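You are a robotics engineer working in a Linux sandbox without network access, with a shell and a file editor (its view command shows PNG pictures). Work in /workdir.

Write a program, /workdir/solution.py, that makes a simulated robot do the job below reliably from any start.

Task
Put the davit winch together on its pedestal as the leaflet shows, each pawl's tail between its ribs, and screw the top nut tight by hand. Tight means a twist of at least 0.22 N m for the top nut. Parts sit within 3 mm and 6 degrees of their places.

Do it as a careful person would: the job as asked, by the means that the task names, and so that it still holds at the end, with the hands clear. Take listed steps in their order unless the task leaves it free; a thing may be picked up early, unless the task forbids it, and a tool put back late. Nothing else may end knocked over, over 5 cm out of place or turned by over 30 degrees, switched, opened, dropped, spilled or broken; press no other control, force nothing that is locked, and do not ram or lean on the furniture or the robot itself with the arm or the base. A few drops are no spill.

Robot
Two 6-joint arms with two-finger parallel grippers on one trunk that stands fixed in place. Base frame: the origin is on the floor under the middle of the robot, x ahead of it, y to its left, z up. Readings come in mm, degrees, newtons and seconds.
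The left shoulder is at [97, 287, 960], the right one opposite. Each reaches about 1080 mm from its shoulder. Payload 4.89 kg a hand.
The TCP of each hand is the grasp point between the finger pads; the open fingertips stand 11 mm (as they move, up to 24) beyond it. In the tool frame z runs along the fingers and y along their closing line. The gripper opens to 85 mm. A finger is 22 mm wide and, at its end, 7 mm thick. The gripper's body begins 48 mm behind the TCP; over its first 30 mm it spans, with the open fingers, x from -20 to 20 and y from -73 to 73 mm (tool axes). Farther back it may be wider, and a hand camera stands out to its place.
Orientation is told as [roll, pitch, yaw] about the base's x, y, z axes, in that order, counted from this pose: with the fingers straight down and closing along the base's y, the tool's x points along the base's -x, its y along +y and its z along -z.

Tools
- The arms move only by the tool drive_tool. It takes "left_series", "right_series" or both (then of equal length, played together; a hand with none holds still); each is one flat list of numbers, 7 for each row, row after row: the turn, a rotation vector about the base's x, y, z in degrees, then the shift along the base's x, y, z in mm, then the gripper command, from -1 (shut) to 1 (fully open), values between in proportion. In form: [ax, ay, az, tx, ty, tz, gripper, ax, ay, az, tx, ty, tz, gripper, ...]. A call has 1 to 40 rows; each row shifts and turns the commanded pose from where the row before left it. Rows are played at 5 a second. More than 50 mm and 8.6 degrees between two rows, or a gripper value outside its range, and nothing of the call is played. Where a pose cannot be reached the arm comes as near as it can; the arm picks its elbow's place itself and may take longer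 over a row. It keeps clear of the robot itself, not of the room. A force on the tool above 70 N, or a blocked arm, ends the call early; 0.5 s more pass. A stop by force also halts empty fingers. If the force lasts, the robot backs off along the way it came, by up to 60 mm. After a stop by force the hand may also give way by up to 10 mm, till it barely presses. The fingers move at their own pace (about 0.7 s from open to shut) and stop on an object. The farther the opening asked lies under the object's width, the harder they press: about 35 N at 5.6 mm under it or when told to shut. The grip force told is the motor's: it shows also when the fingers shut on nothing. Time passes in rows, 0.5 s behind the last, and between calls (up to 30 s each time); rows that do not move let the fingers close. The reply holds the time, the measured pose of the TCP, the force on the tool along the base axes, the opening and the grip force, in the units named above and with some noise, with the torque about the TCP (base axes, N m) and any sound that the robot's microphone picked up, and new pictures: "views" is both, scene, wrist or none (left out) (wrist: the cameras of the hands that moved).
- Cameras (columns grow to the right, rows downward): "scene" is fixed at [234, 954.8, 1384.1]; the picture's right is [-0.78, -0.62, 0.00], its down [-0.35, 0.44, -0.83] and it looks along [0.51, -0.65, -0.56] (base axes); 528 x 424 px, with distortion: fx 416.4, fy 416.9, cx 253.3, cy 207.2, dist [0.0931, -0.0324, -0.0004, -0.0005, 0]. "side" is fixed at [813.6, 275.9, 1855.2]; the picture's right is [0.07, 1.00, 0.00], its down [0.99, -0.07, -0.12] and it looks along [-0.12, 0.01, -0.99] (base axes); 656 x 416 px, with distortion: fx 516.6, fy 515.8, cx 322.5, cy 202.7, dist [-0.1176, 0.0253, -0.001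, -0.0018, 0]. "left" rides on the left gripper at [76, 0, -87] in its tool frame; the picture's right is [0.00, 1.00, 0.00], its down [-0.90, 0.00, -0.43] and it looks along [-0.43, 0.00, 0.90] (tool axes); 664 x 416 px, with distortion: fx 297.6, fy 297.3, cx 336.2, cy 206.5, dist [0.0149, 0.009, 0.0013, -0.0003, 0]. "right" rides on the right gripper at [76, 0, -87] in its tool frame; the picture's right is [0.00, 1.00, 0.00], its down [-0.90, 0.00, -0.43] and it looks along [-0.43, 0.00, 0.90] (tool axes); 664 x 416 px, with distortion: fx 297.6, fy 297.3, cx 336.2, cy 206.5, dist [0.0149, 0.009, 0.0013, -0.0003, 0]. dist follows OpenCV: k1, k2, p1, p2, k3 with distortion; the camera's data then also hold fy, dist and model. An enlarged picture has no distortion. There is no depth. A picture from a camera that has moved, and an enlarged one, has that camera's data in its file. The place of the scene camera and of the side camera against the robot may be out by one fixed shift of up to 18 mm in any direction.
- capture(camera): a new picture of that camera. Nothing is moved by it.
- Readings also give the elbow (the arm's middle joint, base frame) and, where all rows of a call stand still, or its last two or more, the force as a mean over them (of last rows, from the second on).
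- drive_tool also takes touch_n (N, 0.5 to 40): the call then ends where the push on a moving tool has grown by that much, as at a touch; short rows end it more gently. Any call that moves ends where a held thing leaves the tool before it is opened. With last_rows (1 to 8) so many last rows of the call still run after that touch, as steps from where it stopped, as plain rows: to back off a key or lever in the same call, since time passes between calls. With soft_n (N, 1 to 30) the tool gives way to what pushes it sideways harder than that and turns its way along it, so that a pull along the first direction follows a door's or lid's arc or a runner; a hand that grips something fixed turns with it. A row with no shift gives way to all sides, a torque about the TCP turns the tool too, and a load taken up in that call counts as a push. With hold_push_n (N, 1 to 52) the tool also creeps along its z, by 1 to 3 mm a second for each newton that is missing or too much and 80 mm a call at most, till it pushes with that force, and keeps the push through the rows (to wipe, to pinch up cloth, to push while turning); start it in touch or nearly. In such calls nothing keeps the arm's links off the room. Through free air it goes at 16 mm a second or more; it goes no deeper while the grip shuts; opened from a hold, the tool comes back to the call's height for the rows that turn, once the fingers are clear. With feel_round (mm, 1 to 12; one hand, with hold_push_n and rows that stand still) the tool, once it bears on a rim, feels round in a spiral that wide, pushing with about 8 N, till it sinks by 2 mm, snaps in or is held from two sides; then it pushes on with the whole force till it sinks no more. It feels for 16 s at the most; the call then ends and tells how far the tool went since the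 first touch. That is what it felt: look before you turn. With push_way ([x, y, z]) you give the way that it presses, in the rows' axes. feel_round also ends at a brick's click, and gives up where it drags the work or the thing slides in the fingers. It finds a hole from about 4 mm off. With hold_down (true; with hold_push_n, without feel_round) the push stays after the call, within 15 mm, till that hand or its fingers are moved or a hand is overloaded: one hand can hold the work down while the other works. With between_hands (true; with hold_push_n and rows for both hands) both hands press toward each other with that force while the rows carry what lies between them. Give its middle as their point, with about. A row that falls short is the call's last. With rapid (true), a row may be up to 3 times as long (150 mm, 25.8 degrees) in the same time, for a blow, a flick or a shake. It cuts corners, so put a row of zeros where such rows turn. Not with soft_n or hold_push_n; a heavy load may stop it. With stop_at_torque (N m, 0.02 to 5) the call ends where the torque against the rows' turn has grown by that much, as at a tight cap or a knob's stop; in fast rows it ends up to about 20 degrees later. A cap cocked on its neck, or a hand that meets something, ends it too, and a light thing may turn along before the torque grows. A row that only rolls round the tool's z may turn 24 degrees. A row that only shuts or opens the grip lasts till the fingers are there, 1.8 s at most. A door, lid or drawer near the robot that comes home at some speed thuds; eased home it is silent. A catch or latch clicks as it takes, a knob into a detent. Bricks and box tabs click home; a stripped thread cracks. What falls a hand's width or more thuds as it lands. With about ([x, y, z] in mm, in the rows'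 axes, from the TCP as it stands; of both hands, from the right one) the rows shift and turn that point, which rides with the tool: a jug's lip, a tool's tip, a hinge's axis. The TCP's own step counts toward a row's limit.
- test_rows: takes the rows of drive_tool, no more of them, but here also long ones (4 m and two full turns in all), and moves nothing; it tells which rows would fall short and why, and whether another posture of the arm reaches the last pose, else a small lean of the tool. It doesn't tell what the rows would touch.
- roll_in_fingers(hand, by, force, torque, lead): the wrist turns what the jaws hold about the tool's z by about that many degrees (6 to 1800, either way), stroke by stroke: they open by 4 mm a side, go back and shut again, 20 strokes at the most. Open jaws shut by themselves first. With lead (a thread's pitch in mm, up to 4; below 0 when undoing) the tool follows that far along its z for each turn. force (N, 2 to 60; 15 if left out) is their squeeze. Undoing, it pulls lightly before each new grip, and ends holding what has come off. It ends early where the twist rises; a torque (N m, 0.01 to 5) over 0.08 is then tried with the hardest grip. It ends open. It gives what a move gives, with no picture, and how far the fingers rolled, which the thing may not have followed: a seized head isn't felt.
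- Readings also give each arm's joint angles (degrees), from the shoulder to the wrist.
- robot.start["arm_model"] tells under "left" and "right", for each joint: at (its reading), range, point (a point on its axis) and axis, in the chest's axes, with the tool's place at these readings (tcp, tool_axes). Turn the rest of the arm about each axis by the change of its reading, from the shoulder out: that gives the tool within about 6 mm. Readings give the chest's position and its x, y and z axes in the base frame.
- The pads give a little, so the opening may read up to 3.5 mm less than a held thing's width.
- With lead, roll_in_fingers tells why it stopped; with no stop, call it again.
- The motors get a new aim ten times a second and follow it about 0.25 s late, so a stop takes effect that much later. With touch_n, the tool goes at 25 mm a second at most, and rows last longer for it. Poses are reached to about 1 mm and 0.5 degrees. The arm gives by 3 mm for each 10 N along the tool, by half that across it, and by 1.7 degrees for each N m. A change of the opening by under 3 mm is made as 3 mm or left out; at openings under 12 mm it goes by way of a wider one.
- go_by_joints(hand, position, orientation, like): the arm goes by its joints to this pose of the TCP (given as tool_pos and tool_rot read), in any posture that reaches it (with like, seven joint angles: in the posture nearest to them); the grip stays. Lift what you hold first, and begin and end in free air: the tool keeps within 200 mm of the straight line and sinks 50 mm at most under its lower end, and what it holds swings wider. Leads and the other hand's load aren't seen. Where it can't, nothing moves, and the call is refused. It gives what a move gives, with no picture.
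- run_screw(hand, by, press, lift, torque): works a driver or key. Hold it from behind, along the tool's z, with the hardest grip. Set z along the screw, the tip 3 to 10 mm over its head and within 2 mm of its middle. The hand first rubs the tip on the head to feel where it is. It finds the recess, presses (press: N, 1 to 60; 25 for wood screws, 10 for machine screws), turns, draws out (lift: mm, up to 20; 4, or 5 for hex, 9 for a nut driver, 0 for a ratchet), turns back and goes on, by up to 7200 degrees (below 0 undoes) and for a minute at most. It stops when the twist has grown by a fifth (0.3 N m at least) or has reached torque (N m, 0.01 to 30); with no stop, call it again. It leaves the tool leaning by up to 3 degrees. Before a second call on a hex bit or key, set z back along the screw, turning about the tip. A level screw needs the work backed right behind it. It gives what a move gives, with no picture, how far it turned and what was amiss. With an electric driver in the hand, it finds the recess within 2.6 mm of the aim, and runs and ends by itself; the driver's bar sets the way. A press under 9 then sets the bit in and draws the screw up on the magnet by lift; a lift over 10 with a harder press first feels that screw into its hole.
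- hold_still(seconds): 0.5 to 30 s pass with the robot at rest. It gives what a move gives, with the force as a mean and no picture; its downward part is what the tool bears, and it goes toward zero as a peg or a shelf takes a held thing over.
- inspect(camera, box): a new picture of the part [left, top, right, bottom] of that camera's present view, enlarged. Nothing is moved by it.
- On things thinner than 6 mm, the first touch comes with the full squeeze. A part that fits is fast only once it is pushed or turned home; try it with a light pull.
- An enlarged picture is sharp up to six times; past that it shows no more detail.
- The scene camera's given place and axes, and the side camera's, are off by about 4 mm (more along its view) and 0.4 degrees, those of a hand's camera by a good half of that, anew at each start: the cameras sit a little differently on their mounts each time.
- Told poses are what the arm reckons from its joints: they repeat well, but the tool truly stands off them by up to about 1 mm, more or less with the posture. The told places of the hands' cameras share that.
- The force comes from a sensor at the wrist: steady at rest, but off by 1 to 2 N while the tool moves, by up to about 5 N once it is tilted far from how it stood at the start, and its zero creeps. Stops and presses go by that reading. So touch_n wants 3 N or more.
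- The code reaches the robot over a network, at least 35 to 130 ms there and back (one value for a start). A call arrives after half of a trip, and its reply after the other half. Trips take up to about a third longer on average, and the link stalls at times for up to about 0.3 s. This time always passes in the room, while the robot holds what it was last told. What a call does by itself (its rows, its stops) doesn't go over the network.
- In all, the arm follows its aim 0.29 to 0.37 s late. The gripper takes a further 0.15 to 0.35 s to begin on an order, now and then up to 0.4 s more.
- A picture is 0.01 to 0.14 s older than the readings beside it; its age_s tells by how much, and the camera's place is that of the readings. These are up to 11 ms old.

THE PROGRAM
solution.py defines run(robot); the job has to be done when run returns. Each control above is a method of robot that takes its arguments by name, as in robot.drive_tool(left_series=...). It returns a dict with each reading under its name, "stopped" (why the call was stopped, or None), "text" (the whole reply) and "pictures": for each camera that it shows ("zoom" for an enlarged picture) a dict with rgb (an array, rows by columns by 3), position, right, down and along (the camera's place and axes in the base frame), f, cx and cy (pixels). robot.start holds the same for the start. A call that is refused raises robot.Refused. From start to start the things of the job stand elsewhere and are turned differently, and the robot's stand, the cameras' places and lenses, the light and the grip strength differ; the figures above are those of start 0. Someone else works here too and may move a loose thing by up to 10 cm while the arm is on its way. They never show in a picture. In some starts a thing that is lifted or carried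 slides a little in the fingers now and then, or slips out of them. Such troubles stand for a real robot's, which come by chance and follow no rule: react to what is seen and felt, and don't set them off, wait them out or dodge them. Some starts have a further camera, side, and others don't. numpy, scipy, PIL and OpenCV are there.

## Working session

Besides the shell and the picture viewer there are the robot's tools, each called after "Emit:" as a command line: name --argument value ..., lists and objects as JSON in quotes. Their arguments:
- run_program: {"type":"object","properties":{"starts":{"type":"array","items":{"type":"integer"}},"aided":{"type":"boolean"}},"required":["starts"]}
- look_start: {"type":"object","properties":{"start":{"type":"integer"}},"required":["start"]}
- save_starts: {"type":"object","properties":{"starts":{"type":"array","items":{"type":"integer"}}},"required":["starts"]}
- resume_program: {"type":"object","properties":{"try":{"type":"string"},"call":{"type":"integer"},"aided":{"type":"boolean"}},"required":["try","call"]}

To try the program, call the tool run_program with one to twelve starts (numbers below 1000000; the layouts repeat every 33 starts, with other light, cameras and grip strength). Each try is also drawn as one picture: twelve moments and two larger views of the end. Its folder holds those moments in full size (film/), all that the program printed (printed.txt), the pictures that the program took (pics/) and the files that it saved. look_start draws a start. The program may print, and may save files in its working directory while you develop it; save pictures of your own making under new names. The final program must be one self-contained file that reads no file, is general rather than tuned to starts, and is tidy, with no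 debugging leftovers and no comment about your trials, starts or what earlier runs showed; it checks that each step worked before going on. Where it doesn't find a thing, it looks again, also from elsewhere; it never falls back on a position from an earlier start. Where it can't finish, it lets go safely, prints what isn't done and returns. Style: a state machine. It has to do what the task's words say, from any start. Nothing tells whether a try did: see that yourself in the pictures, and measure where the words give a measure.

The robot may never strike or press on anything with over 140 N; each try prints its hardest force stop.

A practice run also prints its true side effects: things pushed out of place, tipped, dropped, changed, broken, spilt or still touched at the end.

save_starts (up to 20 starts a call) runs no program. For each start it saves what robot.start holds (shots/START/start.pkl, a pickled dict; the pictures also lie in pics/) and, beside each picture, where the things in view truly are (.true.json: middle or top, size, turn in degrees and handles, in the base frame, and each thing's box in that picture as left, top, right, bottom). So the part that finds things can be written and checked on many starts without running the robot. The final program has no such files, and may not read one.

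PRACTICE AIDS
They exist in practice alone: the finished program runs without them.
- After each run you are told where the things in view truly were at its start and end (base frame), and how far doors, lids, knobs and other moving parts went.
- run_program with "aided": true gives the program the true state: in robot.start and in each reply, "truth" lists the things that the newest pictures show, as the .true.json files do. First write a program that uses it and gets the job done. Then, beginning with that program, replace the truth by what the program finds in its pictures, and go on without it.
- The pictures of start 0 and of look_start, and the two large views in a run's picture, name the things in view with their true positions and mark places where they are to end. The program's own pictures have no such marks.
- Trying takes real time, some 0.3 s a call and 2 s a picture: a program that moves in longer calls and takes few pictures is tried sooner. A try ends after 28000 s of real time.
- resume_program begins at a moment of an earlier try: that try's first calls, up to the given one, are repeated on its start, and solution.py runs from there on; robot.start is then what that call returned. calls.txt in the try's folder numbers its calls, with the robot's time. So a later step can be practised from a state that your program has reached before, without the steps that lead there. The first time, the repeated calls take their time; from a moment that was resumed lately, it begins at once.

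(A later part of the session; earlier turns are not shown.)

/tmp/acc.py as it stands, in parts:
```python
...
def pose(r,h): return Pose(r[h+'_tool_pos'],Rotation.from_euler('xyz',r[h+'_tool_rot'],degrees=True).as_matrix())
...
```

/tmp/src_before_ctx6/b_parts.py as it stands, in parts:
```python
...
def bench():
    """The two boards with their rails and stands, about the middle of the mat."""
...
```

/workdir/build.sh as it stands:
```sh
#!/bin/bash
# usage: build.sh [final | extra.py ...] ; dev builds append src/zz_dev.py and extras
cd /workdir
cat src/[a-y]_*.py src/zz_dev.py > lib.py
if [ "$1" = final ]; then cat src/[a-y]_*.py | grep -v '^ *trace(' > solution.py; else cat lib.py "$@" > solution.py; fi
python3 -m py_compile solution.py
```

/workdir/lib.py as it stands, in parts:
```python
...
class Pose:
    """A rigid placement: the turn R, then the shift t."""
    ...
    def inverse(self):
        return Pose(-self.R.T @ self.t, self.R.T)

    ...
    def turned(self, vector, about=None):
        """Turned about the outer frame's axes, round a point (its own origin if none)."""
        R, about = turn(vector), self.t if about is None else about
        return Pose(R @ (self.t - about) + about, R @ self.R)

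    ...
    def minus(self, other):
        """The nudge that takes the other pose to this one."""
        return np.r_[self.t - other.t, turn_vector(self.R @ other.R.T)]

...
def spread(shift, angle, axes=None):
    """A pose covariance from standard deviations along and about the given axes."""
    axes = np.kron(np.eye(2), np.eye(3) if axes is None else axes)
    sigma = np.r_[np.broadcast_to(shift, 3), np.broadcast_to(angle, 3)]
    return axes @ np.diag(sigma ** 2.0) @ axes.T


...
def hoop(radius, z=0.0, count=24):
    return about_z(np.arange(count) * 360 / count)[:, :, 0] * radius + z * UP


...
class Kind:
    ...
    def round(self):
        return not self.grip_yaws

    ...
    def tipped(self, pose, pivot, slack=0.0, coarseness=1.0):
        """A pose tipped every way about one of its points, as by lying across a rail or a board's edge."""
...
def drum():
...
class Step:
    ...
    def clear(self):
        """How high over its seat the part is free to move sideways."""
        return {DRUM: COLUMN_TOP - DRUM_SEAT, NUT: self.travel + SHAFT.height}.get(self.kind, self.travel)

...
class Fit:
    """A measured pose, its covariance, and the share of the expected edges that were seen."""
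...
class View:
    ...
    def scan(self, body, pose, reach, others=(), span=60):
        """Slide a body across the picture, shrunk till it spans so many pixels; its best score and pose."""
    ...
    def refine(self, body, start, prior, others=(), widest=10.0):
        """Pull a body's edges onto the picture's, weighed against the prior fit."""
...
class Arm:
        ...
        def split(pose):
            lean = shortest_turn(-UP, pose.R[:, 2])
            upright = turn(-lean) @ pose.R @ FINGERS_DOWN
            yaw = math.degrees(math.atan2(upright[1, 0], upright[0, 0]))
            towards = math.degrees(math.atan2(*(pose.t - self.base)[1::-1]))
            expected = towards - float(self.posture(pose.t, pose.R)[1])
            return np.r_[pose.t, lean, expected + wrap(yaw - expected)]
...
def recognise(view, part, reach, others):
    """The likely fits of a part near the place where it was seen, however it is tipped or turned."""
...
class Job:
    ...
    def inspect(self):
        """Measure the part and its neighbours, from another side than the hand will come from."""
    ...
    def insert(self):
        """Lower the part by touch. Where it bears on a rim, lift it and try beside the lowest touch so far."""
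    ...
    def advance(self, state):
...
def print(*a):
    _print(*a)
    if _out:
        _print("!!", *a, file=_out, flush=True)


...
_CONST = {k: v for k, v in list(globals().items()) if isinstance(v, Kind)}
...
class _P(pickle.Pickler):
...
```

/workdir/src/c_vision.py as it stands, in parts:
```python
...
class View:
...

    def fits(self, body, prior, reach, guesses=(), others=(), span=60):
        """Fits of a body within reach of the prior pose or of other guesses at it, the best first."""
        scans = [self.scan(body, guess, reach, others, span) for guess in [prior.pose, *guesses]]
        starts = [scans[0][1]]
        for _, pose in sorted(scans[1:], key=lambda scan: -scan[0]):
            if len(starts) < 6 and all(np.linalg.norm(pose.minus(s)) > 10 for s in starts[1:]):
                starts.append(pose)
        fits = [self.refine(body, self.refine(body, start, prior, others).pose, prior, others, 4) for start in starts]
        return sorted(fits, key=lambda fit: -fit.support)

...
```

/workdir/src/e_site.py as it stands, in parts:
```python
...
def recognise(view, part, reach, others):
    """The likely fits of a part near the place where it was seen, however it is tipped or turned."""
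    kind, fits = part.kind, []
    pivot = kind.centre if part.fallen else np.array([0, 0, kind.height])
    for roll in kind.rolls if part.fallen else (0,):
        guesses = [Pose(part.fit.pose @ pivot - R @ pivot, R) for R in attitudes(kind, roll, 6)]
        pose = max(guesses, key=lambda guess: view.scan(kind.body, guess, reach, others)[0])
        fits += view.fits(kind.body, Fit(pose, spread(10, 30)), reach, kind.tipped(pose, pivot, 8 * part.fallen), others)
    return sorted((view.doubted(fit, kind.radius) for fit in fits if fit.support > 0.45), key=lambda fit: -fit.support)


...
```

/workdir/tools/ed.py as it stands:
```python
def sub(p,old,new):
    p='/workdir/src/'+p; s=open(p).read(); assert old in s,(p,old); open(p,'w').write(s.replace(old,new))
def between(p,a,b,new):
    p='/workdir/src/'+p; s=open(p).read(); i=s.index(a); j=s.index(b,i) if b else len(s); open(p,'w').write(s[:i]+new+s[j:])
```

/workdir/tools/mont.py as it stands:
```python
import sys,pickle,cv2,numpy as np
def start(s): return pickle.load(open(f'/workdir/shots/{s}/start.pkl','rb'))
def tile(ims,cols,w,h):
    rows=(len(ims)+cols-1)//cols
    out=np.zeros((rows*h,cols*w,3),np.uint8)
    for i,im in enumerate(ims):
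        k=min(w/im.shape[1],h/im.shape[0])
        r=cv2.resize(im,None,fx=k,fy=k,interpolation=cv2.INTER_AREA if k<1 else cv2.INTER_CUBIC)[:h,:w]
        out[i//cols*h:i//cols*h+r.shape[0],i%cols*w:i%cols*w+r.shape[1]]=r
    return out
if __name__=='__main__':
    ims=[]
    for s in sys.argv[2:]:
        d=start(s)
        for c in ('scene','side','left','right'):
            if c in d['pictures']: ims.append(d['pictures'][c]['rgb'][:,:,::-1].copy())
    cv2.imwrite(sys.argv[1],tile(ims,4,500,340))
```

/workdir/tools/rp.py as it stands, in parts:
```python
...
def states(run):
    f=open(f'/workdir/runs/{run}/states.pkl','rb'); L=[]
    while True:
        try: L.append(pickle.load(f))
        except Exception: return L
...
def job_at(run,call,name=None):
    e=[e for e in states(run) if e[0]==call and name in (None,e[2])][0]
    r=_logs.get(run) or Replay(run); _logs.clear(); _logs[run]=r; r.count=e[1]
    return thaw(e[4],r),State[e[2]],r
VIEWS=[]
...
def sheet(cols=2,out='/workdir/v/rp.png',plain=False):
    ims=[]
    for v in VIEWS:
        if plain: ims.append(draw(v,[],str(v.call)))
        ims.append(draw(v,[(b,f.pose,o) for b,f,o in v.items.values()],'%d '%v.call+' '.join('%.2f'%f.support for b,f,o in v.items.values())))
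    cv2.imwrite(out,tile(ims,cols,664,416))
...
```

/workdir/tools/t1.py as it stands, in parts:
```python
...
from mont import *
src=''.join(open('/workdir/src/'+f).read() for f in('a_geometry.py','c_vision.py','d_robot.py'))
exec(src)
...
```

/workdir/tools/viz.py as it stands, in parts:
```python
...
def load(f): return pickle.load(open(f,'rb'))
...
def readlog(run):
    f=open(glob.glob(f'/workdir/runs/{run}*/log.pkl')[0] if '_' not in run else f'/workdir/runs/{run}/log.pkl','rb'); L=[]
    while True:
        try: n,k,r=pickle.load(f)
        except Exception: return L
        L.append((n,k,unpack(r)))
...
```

View /workdir/v/a.png

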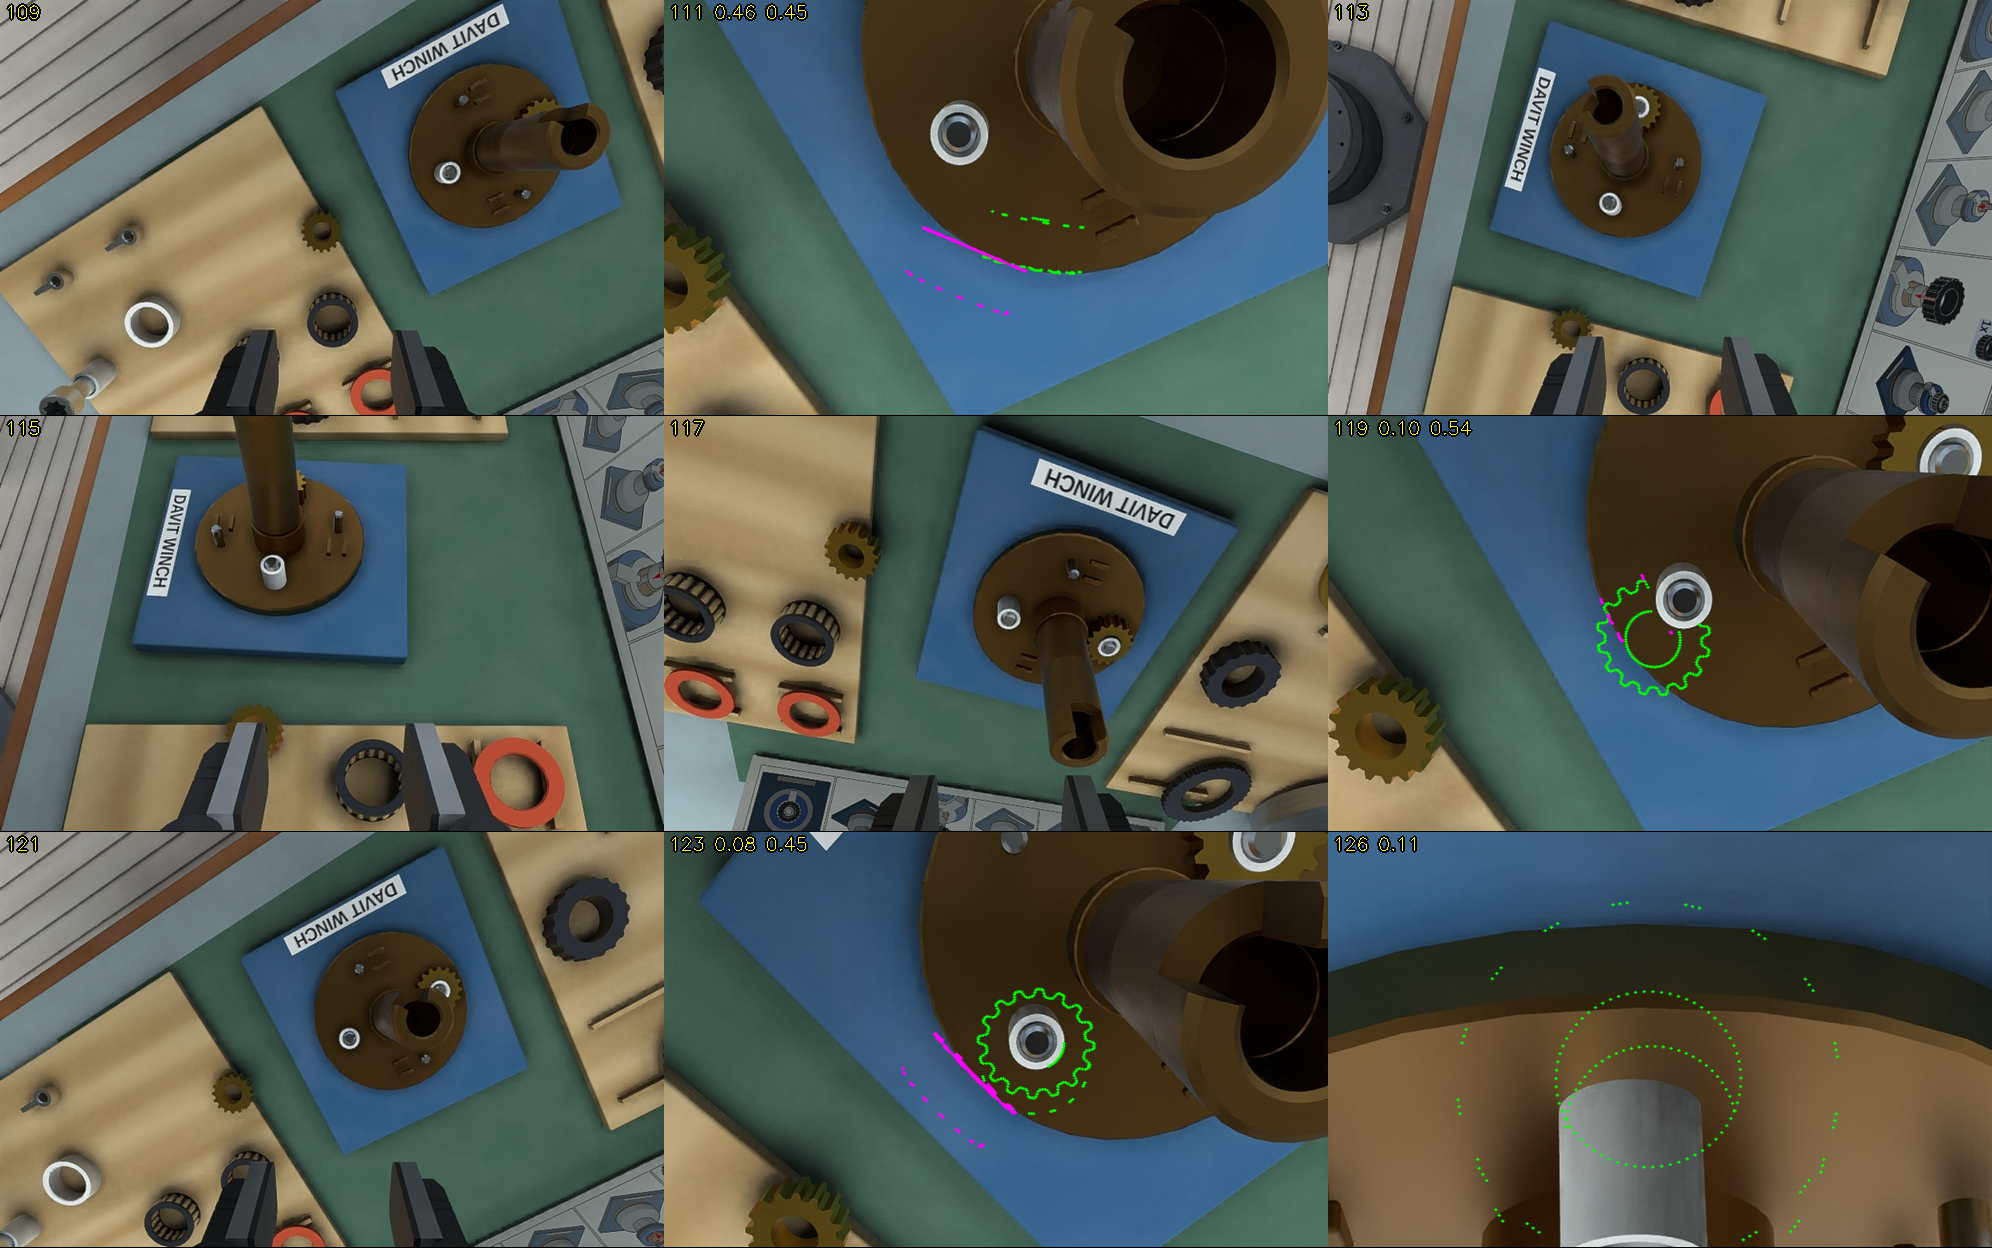

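View /workdir/v/b.png

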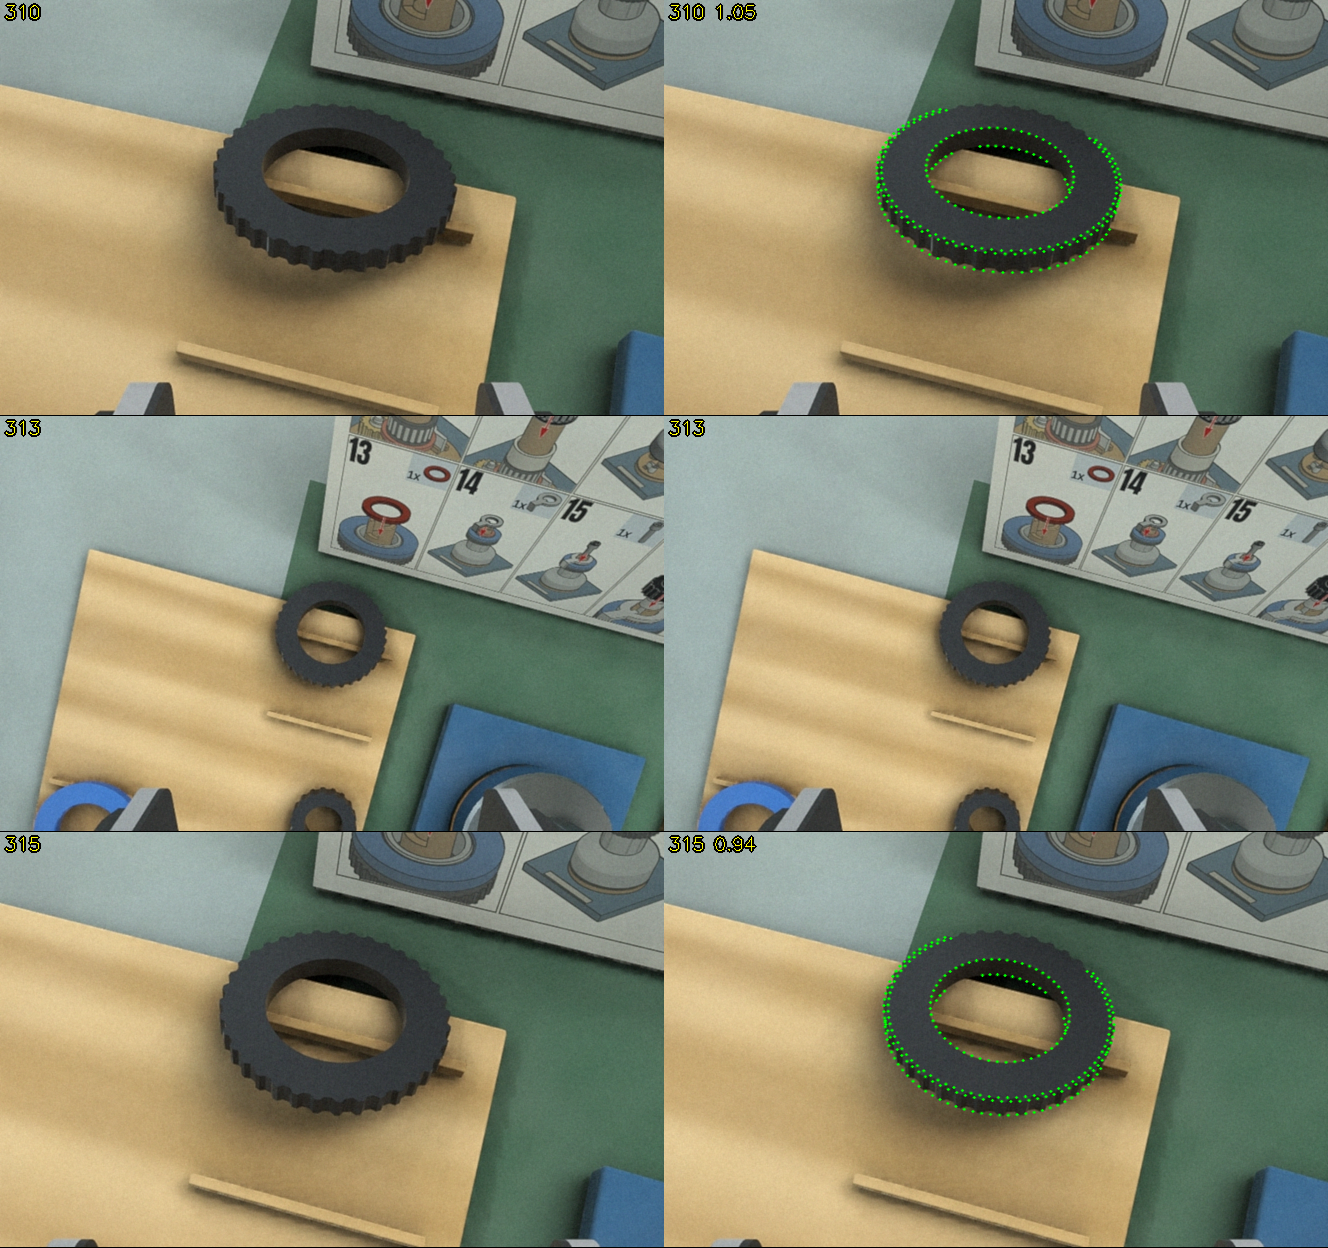

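```bash
cd /workdir; cat > tools/insp.py <<'EOF'
# usage: insp.py RUN:CALL ... : replay INSPECT states, draw all fits (also weak ones)
import sys; sys.path.insert(0,'/workdir/tools')
from rp import *
for spec in sys.argv[1:]:
    run,call=spec.split(':')
    job,st,r=job_at(run,int(call),'INSPECT'); p=job.part
    print(run,call,'prior',(job.site.bench.inverse()@p.fit.pose.t).round(),round(p.fit.pose.tilt),p.fallen)
    n=len(VIEWS); job.advance(st)
    v=VIEWS[n]; v.items={k:x for k,x in v.items.items() if x[0][0][0] is p.kind.shape}
    print([(round(f.support,2),(job.site.bench.inverse()@f.pose.t).round().tolist(),round(f.pose.tilt)) for b,f,o in v.items.values()])
sheet(3)
EOF
grep -B2 "drum isn't where" runs/037_start1{03,17}/trace.txt | grep INSPECT; python3 tools/insp.py 037_start115:255 037_start115:261 037_start115:269 037_start115:285 037_start115:290 2>&1 | cut -c1-200
```

```text
runs/037_start103/trace.txt-[235] t558 INSPECT drum
runs/037_start103/trace.txt:!! INSPECT: the drum isn't where it was
runs/037_start103/trace.txt-[241] t576 INSPECT drum
runs/037_start103/trace.txt:!! INSPECT: the drum isn't where it was
runs/037_start117/trace.txt-[242] t586 INSPECT drum
runs/037_start117/trace.txt:!! INSPECT: the drum isn't where it was
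037_start115 255 prior [124. 355.  80.] 5 False
      ()
INSPECT: the drum isn't where it was
[(np.float64(0.41), [126.0, 353.0, 76.0], 4)]
037_start115 261 prior [128. 354.  81.] 10 True
      ()
INSPECT: the drum isn't where it was
[(np.float64(0.37), [127.0, 351.0, 78.0], 4), (np.float64(0.21), [87.0, 337.0, 53.0], 80)]
037_start115 269 prior [129. 355.  77.] 10 True
      ()
INSPECT: the drum isn't where it was
[(np.float64(0.44), [128.0, 354.0, 79.0], 8), (np.float64(0.2), [144.0, 320.0, 48.0], 82)]
037_start115 285 prior [129. 356.  77.] 10 True
      ((0.53 [ 1.64  0.08 -4.95] 13.23))
[(np.float64(0.53), [131.0, 358.0, 72.0], 13), (np.float64(0.24), [146.0, 322.0, 52.0], 81)]
037_start115 290 prior [131. 358.  72.] 13 True
      ((0.85 [-1.1  -1.45  7.32] 7.69))
[(np.float64(0.85), [128.0, 354.0, 79.0], 8), (np.float64(0.29), [144.0, 368.0, 42.0], 110)]
```

View /workdir/v/rp.png

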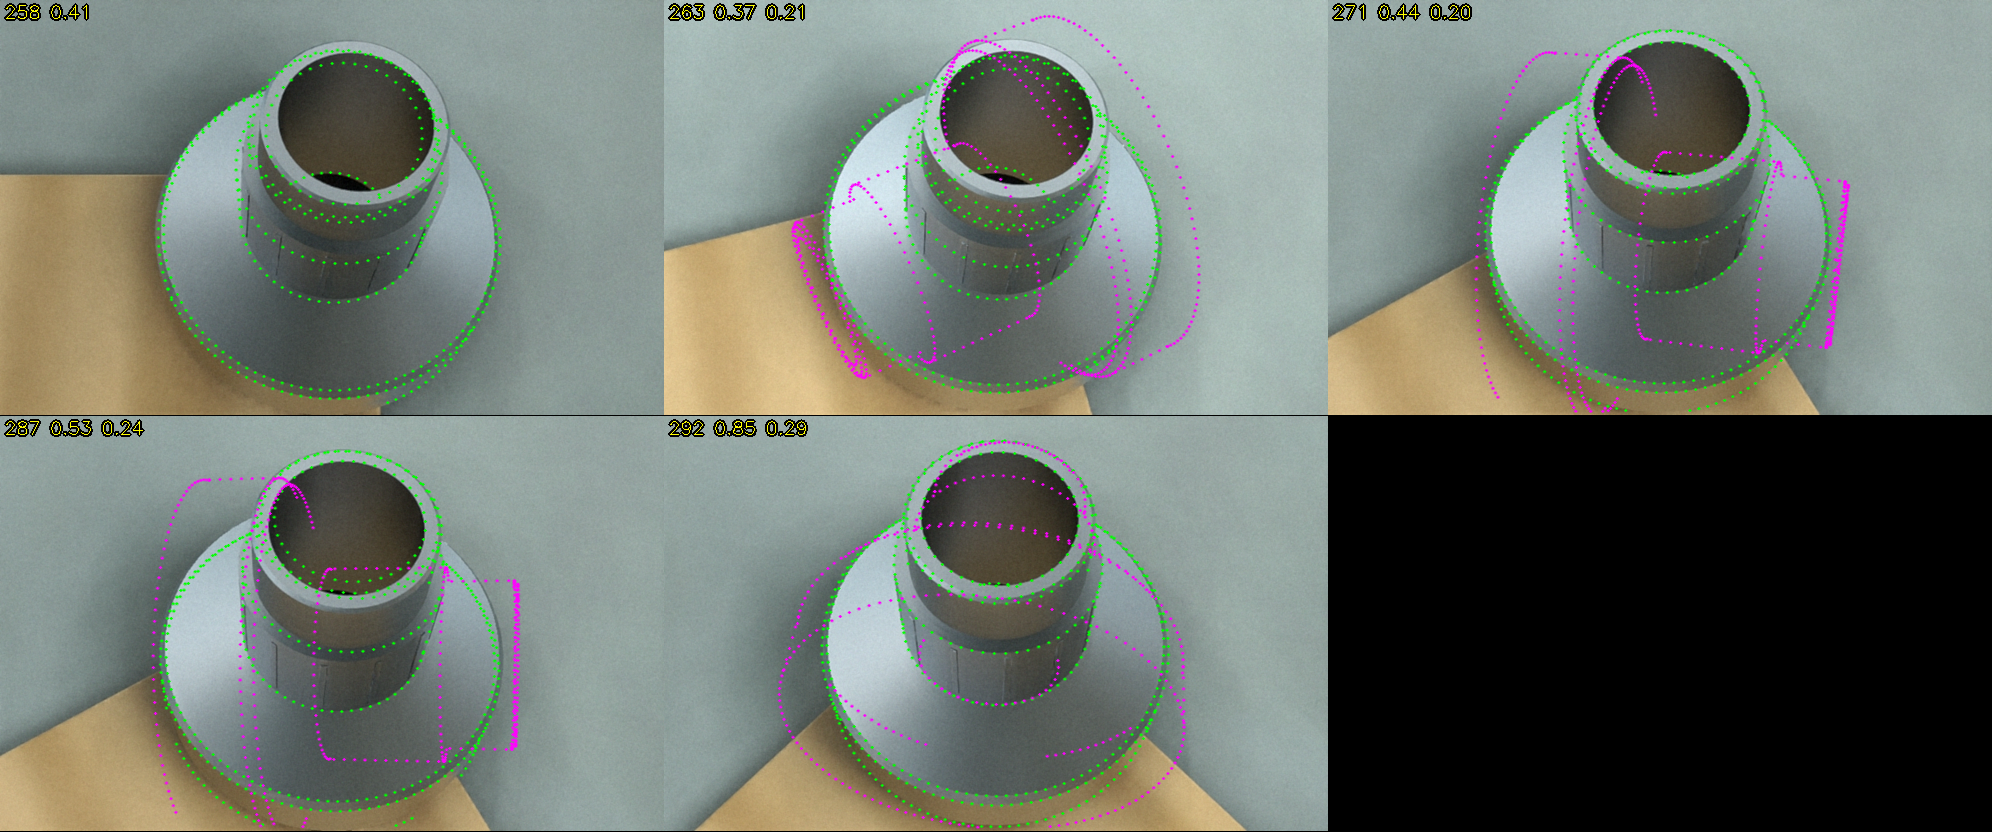

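```bash
cd /workdir; cat > tools/cases.py <<'EOF'
# builds /tmp/insp.pkl: (run, call, kind name, view, part, others) of every INSPECT in some runs
import sys,os; sys.path.insert(0,'/workdir/tools')
from rp import *
import lib
class Got(BaseException): pass
def grab(view,part,reach,others): raise Got(view,part,others)
def dump(o,f):
    p=lib._P(f); p.robot=object(); 
    pid=p.persistent_id
    class Q(pickle.Pickler):
        def persistent_id(s,x):
            if isinstance(x,Kind): return next(k for k,v in lib._CONST.items() if v is x)
    Q(f).dump(o)
def loadall(path):
    class U(pickle.Unpickler):
        def persistent_load(s,k): return lib._CONST[k]
    f=open(path,'rb')
    while True:
        try: c=U(f).load()
        except EOFError: return
        v=c[3]; v.image=v.image.astype(np.float32); v.smooth=cv2.GaussianBlur(v.image,(0,0),0.9); v._grains={}
        yield c
if __name__=='__main__':
    lib.recognise=grab; f=open('/tmp/insp.pkl','wb'); n=0
    for run in sys.argv[1:]:
        run=os.path.basename(run)
        for e in states(run):
            if e[2]!='INSPECT': continue
            try:
                job,st,r=job_at(run,e[0],'INSPECT'); job.inspect()
            except Got as g:
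                view,part,others=g.args; view.image=view.image.astype(np.uint8); view.smooth=None; view.items={}
                dump((run,e[0],part.kind.name,view,part,others),f); n+=1
            except (Diverged,Trouble) as x: pass
            VIEWS.clear()
    print(n)
EOF
time python3 tools/cases.py runs/033_* runs/035_* runs/037_*; ls -la /tmp/insp.pkl; cat tools/slips.py
```

```text
406
-rw-r--r-- 1 agent agent 471092546 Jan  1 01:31 /tmp/insp.pkl
from viz import *
import os
for run in sorted(os.listdir('/workdir/runs')):
    if not os.path.exists(f'/workdir/runs/{run}/log.pkl') or run<(sys.argv[1] if len(sys.argv)>1 else '009'): continue
    f=open(f'/workdir/runs/{run}/log.pkl','rb'); L=[]
    while True:
        try: L.append(pickle.load(f))
        except Exception: break
    n=0; out=[]; prev=L[0][2]
    for i,(name,kw,r) in enumerate(L[1:],1):
        if isinstance(r,str) or name!='drive_tool': continue
        h='left' if 'left_series' in kw else 'right'
        if r[h+'_finger_force']>10 and prev[h+'_finger_force']<10: n+=1; t0=r['t']; p0=np.array(r[h+'_tool_pos'])
        if r['stopped'] and 'left the tool' in r['stopped']:
            out.append(f"carry {n} call {i} {r['t']-t0:.1f}s after grip, moved {np.array(r[h+'_tool_pos'])-p0} F {prev[h+'_finger_force']} rows {len(kw[h+'_series'])//7} {r['stopped'][:18]}")
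        prev=r
    if n: print(run,n,out)
real	1m23.841s
user	1m21.178s
sys	0m1.925s
```

```bash
cd /workdir; python3 tools/slips.py 033 | cut -c1-330; cat > tools/ev1.py <<'EOF'
import sys,time; sys.path.insert(0,'/workdir/tools')
from cases import *
only=sys.argv[1:] 
res={}
for run,call,name,view,part,others in loadall('/tmp/insp.pkl'):
    if only and name not in only: continue
    t0=time.process_time(); F=recognise(view,part,14,others)
    res.setdefault(name,[]).append((F[0].support if F else 0,run,call,time.process_time()-t0,part.fallen))
for name,L in res.items():
    s=np.array([x[0] for x in L]); print(name,len(L),'median %.2f'%np.median(s),'cpu %.1f'%np.mean([x[3] for x in L]),'weak:',[(round(float(a),2),b[:3]+b[9:],c)+(('F',) if f else ()) for a,b,c,_,f in sorted(L) if a<0.7])
EOF
time python3 tools/ev1.py
```

```text
033_start10 30 []
033_start17 31 []
033_start2 31 ['carry 10 call 219 3.5s after grip, moved [-30.  114.1  96.3] F 25.4 rows 11 stopped in row 6 (']
033_start20 4 []
033_start21 26 ['carry 16 call 359 4.1s after grip, moved [-87.6 212.   76.1] F 37.9 rows 15 stopped in row 8 (']
033_start28 30 []
033_start32 31 []
033_start4 12 []
033_start6 30 []
033_start7 23 []
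033_start8 15 ['carry 6 call 145 4.1s after grip, moved [113.4 232.6 117.8] F 33.7 rows 16 stopped in row 10 ', 'carry 13 call 305 3.1s after grip, moved [-17.2 -59.8  36.2] F 30.2 rows 15 stopped in row 4 (']
033_start9 30 []
034_start41 2 []
034_start45 2 []
034_start46 1 []
034_start47 1 []
034_start51 1 []
034_start52 2 []
034_start55 2 []
034_start56 1 []
035_start70 11 []
035_start74 25 []
035_start77 23 []
035_start78 23 ['carry 3 call 105 40.7s after grip, moved [ 77.4 240.4  44. ] F 3.4 rows 5 stopped in row 3 (']
036_start70 1 []
037_start103 23 []
037_start112 4 ['carry 4 call 106 5.9s after grip, moved [  1.8 102.5  31.8] F 28.5 rows 30 stopped in row 19 ']
037_start113 24 ['carry 4 call 109 1.6s after grip, moved [-0.3  0.4 24.7] F 35.4 rows 4 stopped in row 4 (']
037_start114 23 []
037_start115 13 ['carry 10 call 224 1.8s after grip, moved [-0.2  0.1 24.6] F 28.3 rows 4 stopped in row 4 (', 'carry 11 call 235 1.5s after grip, moved [-0.2 -0.2 24.5] F 27.7 rows 4 stopped in row 4 (']
037_start117 26 []
bush 52 median 0.86 cpu 2.5 weak: [(0.0, '03310', 59), (0.0, '0332', 60), (0.0, '0337', 67), (0.0, '0339', 69), (0.0, '037103', 59), (0.59, '0339', 46)]
gear 61 median 0.86 cpu 1.9 weak: [(0.0, '03320', 139, 'F'), (0.0, '03577', 119), (0.0, '037112', 130, 'F'), (0.45, '037112', 121, 'F'), (0.45, '03320', 135, 'F'), (0.46, '037112', 109, 'F'), (0.47, '03320', 143, 'F'), (0.49, '037112', 126, 'F'), (0.54, '037112', 117, 'F'), (0.55, '03320', 131, 'F'), (0.59, '037112', 138, 'F'), (0.59, '03320', 137, 'F'), (0.62, '037112', 143, 'F'), (0.67, '03320', 133, 'F')]
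pawl 44 median 0.84 cpu 1.6 weak: []
washer 36 median 0.85 cpu 0.9 weak: []
bearing 45 median 0.80 cpu 1.2 weak: [(0.0, '037113', 206), (0.62, '03570', 228)]
spacer 20 median 0.89 cpu 1.3 weak: []
drum 35 median 0.68 cpu 1.5 weak: [(0.0, '0332', 239), (0.0, '0336', 230), (0.0, '0338', 254, 'F'), (0.0, '0338', 262, 'F'), (0.0, '0338', 268, 'F'), (0.0, '037103', 235), (0.0, '037103', 241, 'F'), (0.0, '037115', 255), (0.0, '037115', 261, 'F'), (0.0, '037115', 269, 'F'), (0.0, '037115', 277, 'F'), (0.0, '037117', 242), (0.45, '0332', 244), (0.53, '037115', 285, 'F'), (0.58, '0338', 246, 'F'), (0.65, '037117', 248, 'F'), (0.67, '03310', 229), (0.68, '03332', 244), (0.68, '03574', 224), (0.68, '037113', 265)]
lower jaw 31 median 0.96 cpu 0.4 weak: [(0.62, '037115', 507, 'F'), (0.68, '037103', 270)]
stripper ring 17 median 0.83 cpu 0.7 weak: [(0.63, '0339', 283)]
upper jaw 16 median 0.81 cpu 0.4 weak: []
feeder arm 17 median 0.86 cpu 0.6 weak: []
shaft 16 median 0.87 cpu 2.9 weak: [(0.68, '037114', 357)]
top nut 16 median 1.02 cpu 0.5 weak: []
real	6m12.057s
user	9m35.317s
sys	0m3.974s
```

```bash
cd /workdir; grep -B8 -A16 "GRASP: the right arm was stopped" runs/037_start115/trace.txt | cut -c1-170; grep -B6 -A14 "GRASP: the left arm was stopped\|bearing isn't in" runs/037_start113/trace.txt | cut -c1-170; python3 - <<'EOF'
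import sys; sys.path.insert(0,'/workdir/tools')
from viz import *
for run,cs in (('037_start115',(223,224,225,234,235,236)),('037_start113',(108,109,110))):
    L=readlog(run)
    for c in cs:
        n,kw,r=L[c]; h='left' if 'left_series' in kw else 'right'
        print(run,c,n,r['t'],r[h+'_gripper_width'],r[h+'_finger_force'],r[h+'_tool_pos'],r[h+'_wrist_force'],r['stopped'])
EOF
```

```text
[218] t510 APPROACH bearing
      right lean 20.00 cost 0.67 drop 0.00 
      ((0.76 0.86 0.88) (0.76 0.86 0.88))
      at [  24.82 -155.51    9.58] tilt 0.17
[221] t515 GRASP bearing
      right lean 20.00 cost 0.62 drop 0.00 
      miss [ 0.06 -0.14  0.09  0.2   0.12 -0.03] (-1.50 1.40 0.80) None
      width 39.60 28.30 (-1.50 1.30 1.10)
!! GRASP: the right arm was stopped: stopped in row 4 (right hand): the held thing left the tool; the commanded pose is now the measured one
[224] t522 RECOVER bearing
[225] t524 SEARCH bearing
      ((0.66 bearing [  25. -154.    9.] 0) (0.66 bearing [  26. -154.    9.] 0) (0.09 bearing [  8. -54.  29.] 90) (0.09 bearing [  21. -347.   29.] 90))
[227] t527 CHOOSE bearing
[227] t527 INSPECT bearing
      ((0.77 [-0.51 -0.17  0.54] 0.12) (0.77 [-0.51 -0.17  0.54] 0.12) (0.75 [-0.4  -0.17  0.32] 0.17))
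[229] t530 APPROACH bearing
      right lean 20.00 cost 0.67 drop 0.00 
      ((0.77 0.86 0.63) (0.77 0.86 0.63) (0.75 0.84 0.80) (0.68 0.24 6.83))
      at [  24.9  -154.69    9.6 ] tilt 0.19
[232] t535 GRASP bearing
      right lean 20.00 cost 0.62 drop 0.00 
      miss [-0.57 -0.32 -0.49  0.05  0.28  0.27] (-1.20 0.70 1.30) None
      width 40.00 27.70 (-1.40 1.00 1.20)
!! GRASP: the right arm was stopped: stopped in row 4 (right hand): the held thing left the tool; the commanded pose is now the measured one
[235] t542 RECOVER bearing
[236] t544 SEARCH bearing
      ((0.67 bearing [  25. -154.    9.] 0) (0.66 bearing [  26. -154.    9.] 0) (0.10 bearing [  9. -57.  25.] 78) (0.10 bearing [  20. -345.   29.] 90))
[238] t547 CHOOSE bearing
[238] t547 INSPECT bearing
      ((0.74 [-0.49 -0.52  0.49] 0.13) (0.74 [-0.49 -0.52  0.49] 0.13) (0.73 [-0.51 -0.53  0.51] 0.06))
[240] t550 APPROACH bearing
      right lean 20.00 cost 0.67 drop 0.00 
      ((0.74 0.86 0.43) (0.74 0.86 0.43) (0.73 0.86 0.46) (0.68 0.26 4.75) (0.61 0.23 8.14))
      at [  24.85 -154.82    9.72] tilt 0.22
[243] t556 GRASP bearing
      right lean 20.00 cost 0.60 drop 0.00 
      miss [-0.63  0.01  0.93  0.09 -0.01  0.03] (-1.50 1.60 1.20) None
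      width 38.40 21.50 (-0.90 1.40 1.30)
      width 38.40 (-1.50 1.30 -0.30)
[246] t564 ALIGN bearing
      ((0.87 0.93 2.38) (0.87 0.93 2.38) (0.87 0.93 2.38) (0.87 0.93 2.38) (0.52 0.18 2.78) (0.47 0.25 2.25))
      at [ -50.22 -215.09   10.44] tilt 0.06
[106] t264 GRASP gear
      left lean 20.00 cost 1.12 drop 0.00 
      miss [-0.85 -0.04 -0.08  0.25 -0.   -0.11] (0.20 0.40 0.20) None
      width 30.40 35.40 (0.30 0.30 0.20)
!! GRASP: the left arm was stopped: stopped in row 4 (left hand): the held thing left the tool; the commanded pose is now the measured one
[109] t272 RECOVER gear
[110] t273 SEARCH gear
      ((0.59 gear [ -52. -217.   24.] 90) (0.57 gear [ -52. -217.   25.] 90))
[113] t284 CHOOSE gear
[113] t284 INSPECT gear
      ((0.87 [ 4.59  9.2  -7.44] 0.25) (0.87 [ 4.59  9.2  -7.44] 0.25) (0.87 [ 4.59  9.2  -7.44] 0.25))
[116] t294 APPROACH gear
      left lean 20.00 cost 1.14 drop 0.00 
      ((0.87 0.93 2.60) (0.87 0.93 2.60) (0.87 0.93 2.60) (0.87 0.93 2.60) (0.55 0.16 6.56) (0.55 0.15 7.34))
      at [ -49.7  -214.55   10.23] tilt 0.27
[119] t301 GRASP gear
      left lean 20.00 cost 1.10 drop 0.00 
      miss [-0.19  0.12  0.61 -0.02  0.12  0.1 ] (0.30 -0.20 0.60) None
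      width 30.80 35.20 (0.20 0.10 0.70)
--
      ((0.79 0.83 0.64) (0.79 0.83 0.64) (0.46 0.61 4.62) (0.45 0.30 3.90))
      at [  25.16 -230.17    9.66] tilt 0.21
[203] t484 GRASP bearing
      right lean 30.00 cost 0.79 drop 0.00 
      miss [-0.27  0.59  0.57  0.33 -0.15 -0.4 ] (1.50 -0.60 0.90) None
      width 31.60 0.10 (1.30 -0.20 0.70)
!! GRASP: the bearing isn't in the fingers
[205] t490 RECOVER bearing
[206] t491 CHOOSE bearing
[206] t491 INSPECT bearing
      ()
!! INSPECT: the bearing isn't where it was
[208] t495 RECOVER bearing
[208] t495 SEARCH bearing
      ((0.69 bearing [   5. -327.    9.] 0) (0.51 bearing [-210. -249.   32.] 96) (0.33 bearing [-202. -244.   32.] 96))
[210] t498 CHOOSE bearing
[210] t498 INSPECT bearing
      ((0.85 [0.43 0.03 0.49] 0.04) (0.85 [0.43 0.03 0.49] 0.04) (0.63 [-1.55  7.46  5.67] 111.36))
[212] t503 APPROACH bearing
      right lean 30.00 cost 1.38 drop 0.00 
      ((0.85 0.82 0.44) (0.85 0.82 0.44) (0.63 0.23 9.56))
037_start115 223 drive_tool 520.4 39.6 28.3 [788.8, -99.5, 760.0] [-1.5, 1.3, 1.1] None
037_start115 224 drive_tool 522.2 30.8 0.0 [788.6, -99.4, 784.6] [-1.9, 1.8, 0.6] stopped in row 4 (right hand): the held thing left the tool; the commanded pose is now the measured one
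037_start115 225 drive_tool 523.9 46.0 0.1 [788.6, -99.4, 784.6] [-1.8, 1.7, 0.3] None
037_start115 234 drive_tool 540.8 40.0 27.7 [789.5, -99.1, 760.6] [-1.4, 1.0, 1.2] None
037_start115 235 drive_tool 542.3 31.2 0.1 [789.3, -99.3, 785.1] [-1.3, 1.8, 0.3] stopped in row 4 (right hand): the held thing left the tool; the commanded pose is now the measured one
037_start115 236 drive_tool 544.0 46.0 0.0 [789.3, -99.3, 785.1] [-1.4, 1.4, 0.3] None
037_start113 108 drive_tool 270.1 30.4 35.4 [720.8, -60.7, 762.1] [0.3, 0.3, 0.2] None
037_start113 109 drive_tool 271.7 19.6 0.1 [720.5, -60.3, 786.8] [0.0, 0.0, -0.3] stopped in row 4 (left hand): the held thing left the tool; the commanded pose is now the measured one
037_start113 110 drive_tool 273.2 36.8 0.1 [720.5, -60.3, 786.8] [0.0, 0.4, -0.6] None
```

```bash
cd /workdir; cat > tools/ev2.py <<'EOF'
import sys,time; sys.path.insert(0,'/workdir/tools')
from cases import *
import cases
if not os.path.exists('/tmp/drum.pkl'):
    f=open('/tmp/drum.pkl','wb')
    for c in loadall('/tmp/insp.pkl'):
        if c[2]=='drum': c[3].image=c[3].image.astype(np.uint8); c[3].smooth=None; cases.dump(c,f)
    f.close()
for run,call,name,view,part,others in loadall('/tmp/drum.pkl'):
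    if (run,call) not in (('033_start2',239),('033_start6',230),('033_start8',254),('037_start103',235),('037_start103',241),('037_start115',255),('037_start115',261),('037_start117',242)): continue
    kind=part.kind; pivot=kind.centre if part.fallen else np.array([0,0,kind.height])
    pose=Pose(part.fit.pose@pivot-pivot); prior=Fit(pose,spread(10,30))
    for span in (60,120):
        S=sorted((view.scan(kind.body,g,14,others,span) for g in kind.tipped(pose,pivot,8*part.fallen)),key=lambda s:-s[0])[:12]
        out=[]
        for sc,p in S:
            f=view.refine(kind.body,view.refine(kind.body,p,prior,others).pose,prior,others,4); out.append('%.2f>%.2f'%(sc,f.support))
        print(run,call,span,' '.join(out))
EOF
time python3 tools/ev2.py
```

```text
033_start2 239 60 0.66>0.43 0.65>0.62 0.65>0.43 0.65>0.43 0.64>0.39 0.63>0.44 0.63>0.53 0.62>0.65 0.61>0.47 0.60>0.41 0.60>0.43 0.60>0.48
033_start2 239 120 0.72>0.87 0.66>0.79 0.65>0.40 0.65>0.39 0.65>0.85 0.63>0.68 0.62>0.57 0.60>0.43 0.59>0.43 0.58>0.42 0.58>0.46 0.57>0.46
033_start6 230 60 0.67>0.28 0.67>0.52 0.66>0.84 0.66>0.23 0.65>0.49 0.64>0.80 0.63>0.46 0.63>0.86 0.62>0.38 0.62>0.42 0.61>0.26 0.59>0.44
033_start6 230 120 0.68>0.52 0.68>0.46 0.67>0.80 0.65>0.84 0.62>0.80 0.61>0.72 0.60>0.78 0.58>0.38 0.58>0.49 0.56>0.39 0.56>0.40 0.55>0.35
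033_start8 254 60 0.24>0.20 0.23>0.22 0.22>0.17 0.21>0.17 0.21>0.21 0.20>0.21 0.20>0.20 0.20>0.15 0.20>0.17 0.20>0.20 0.19>0.17 0.19>0.20
033_start8 254 120 0.21>0.20 0.21>0.20 0.21>0.18 0.21>0.17 0.21>0.20 0.20>0.19 0.20>0.17 0.20>0.18 0.20>0.20 0.20>0.21 0.20>0.22 0.20>0.17
037_start103 235 60 0.75>0.33 0.75>0.83 0.74>0.75 0.73>0.33 0.72>0.68 0.71>0.83 0.70>0.78 0.69>0.48 0.69>0.38 0.68>0.39 0.68>0.39 0.67>0.46
037_start103 235 120 0.76>0.82 0.73>0.74 0.73>0.82 0.67>0.40 0.67>0.83 0.67>0.39 0.67>0.81 0.64>0.40 0.63>0.43 0.63>0.42 0.62>0.39 0.60>0.47
037_start103 241 60 0.67>0.41 0.65>0.77 0.65>0.79 0.64>0.61 0.63>0.88 0.63>0.30 0.62>0.45 0.61>0.47 0.60>0.40 0.60>0.42 0.58>0.28 0.58>0.42
037_start103 241 120 0.69>0.82 0.66>0.79 0.62>0.73 0.62>0.64 0.60>0.38 0.60>0.43 0.58>0.40 0.57>0.43 0.57>0.49 0.54>0.43 0.53>0.43 0.51>0.57
037_start115 255 60 0.65>0.30 0.65>0.82 0.64>0.50 0.63>0.46 0.62>0.38 0.62>0.37 0.62>0.49 0.61>0.43 0.60>0.33 0.60>0.37 0.59>0.48 0.58>0.28
037_start115 255 120 0.71>0.59 0.68>0.84 0.66>0.81 0.64>0.54 0.62>0.30 0.61>0.43 0.61>0.38 0.60>0.39 0.59>0.45 0.59>0.36 0.57>0.37 0.56>0.35
037_start115 261 60 0.65>0.37 0.65>0.42 0.64>0.34 0.62>0.33 0.61>0.53 0.60>0.52 0.59>0.43 0.59>0.40 0.59>0.44 0.58>0.43 0.58>0.30 0.56>0.43
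037_start115 261 120 0.68>0.55 0.68>0.31 0.65>0.56 0.63>0.84 0.60>0.29 0.59>0.43 0.59>0.44 0.59>0.38 0.57>0.38 0.57>0.41 0.57>0.51 0.57>0.41
037_start117 242 60 0.72>0.35 0.72>0.76 0.72>0.50 0.71>0.55 0.70>0.40 0.68>0.50 0.67>0.62 0.67>0.48 0.66>0.44 0.65>0.40 0.65>0.63 0.65>0.28
037_start117 242 120 0.72>0.76 0.69>0.75 0.68>0.82 0.68>0.35 0.64>0.40 0.63>0.31 0.60>0.44 0.58>0.36 0.57>0.40 0.57>0.33 0.57>0.48 0.57>0.40
real	0m26.616s
user	0m31.838s
sys	0m0.599s
```

```bash
cd /workdir; python3 - <<'EOF'
import sys; sys.path.insert(0,'tools')
from ed import *
sub('c_vision.py','''    def fits(self, body, prior, reach, guesses=(), others=(), span=60):
        """Fits of a body within reach of the prior pose or of other guesses at it, the best first."""''','''    def fits(self, body, prior, reach, guesses=(), others=(), span=60, apart=10):
        """Fits of a body within reach of the prior pose or of other guesses at it, the best first."""''')
sub('c_vision.py','np.linalg.norm(pose.minus(s)) > 10 for s','np.linalg.norm(pose.minus(s)) > apart for s')
sub('e_site.py','''        fits += view.fits(kind.body, Fit(pose, spread(10, 30)), reach, kind.tipped(pose, pivot, 8 * part.fallen), others)
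''','''        fits += view.fits(kind.body, Fit(pose, spread(10, 30)), reach, kind.tipped(pose, pivot, 8 * part.fallen), others,
                          span=max(60, 1.7 * kind.size), apart=min(10, 150 / kind.size))
    for _ in range(3):
        best = max(fits, key=lambda fit: fit.support)
        if best.support < 0.75:
            tips = [best.pose.turned(angle, best.pose @ kind.centre) for angle in hoop(120 / kind.size, count=8)]
            fits += view.fits(kind.body, Fit(best.pose, spread(10, 30)), 4, tips, others, span=120, apart=0)
''')
EOF
./build.sh; sed -i "s#loadall('/tmp/insp.pkl')#loadall('/tmp/drum.pkl' if only==['drum'] else '/tmp/insp.pkl')#" tools/ev1.py; time python3 tools/ev1.py drum
```

```text
drum 35 median 0.84 cpu 2.8 weak: [(0.0, '0338', 254, 'F'), (0.0, '0338', 268, 'F')]
real	1m5.314s
user	1m39.486s
sys	0m0.185s
```

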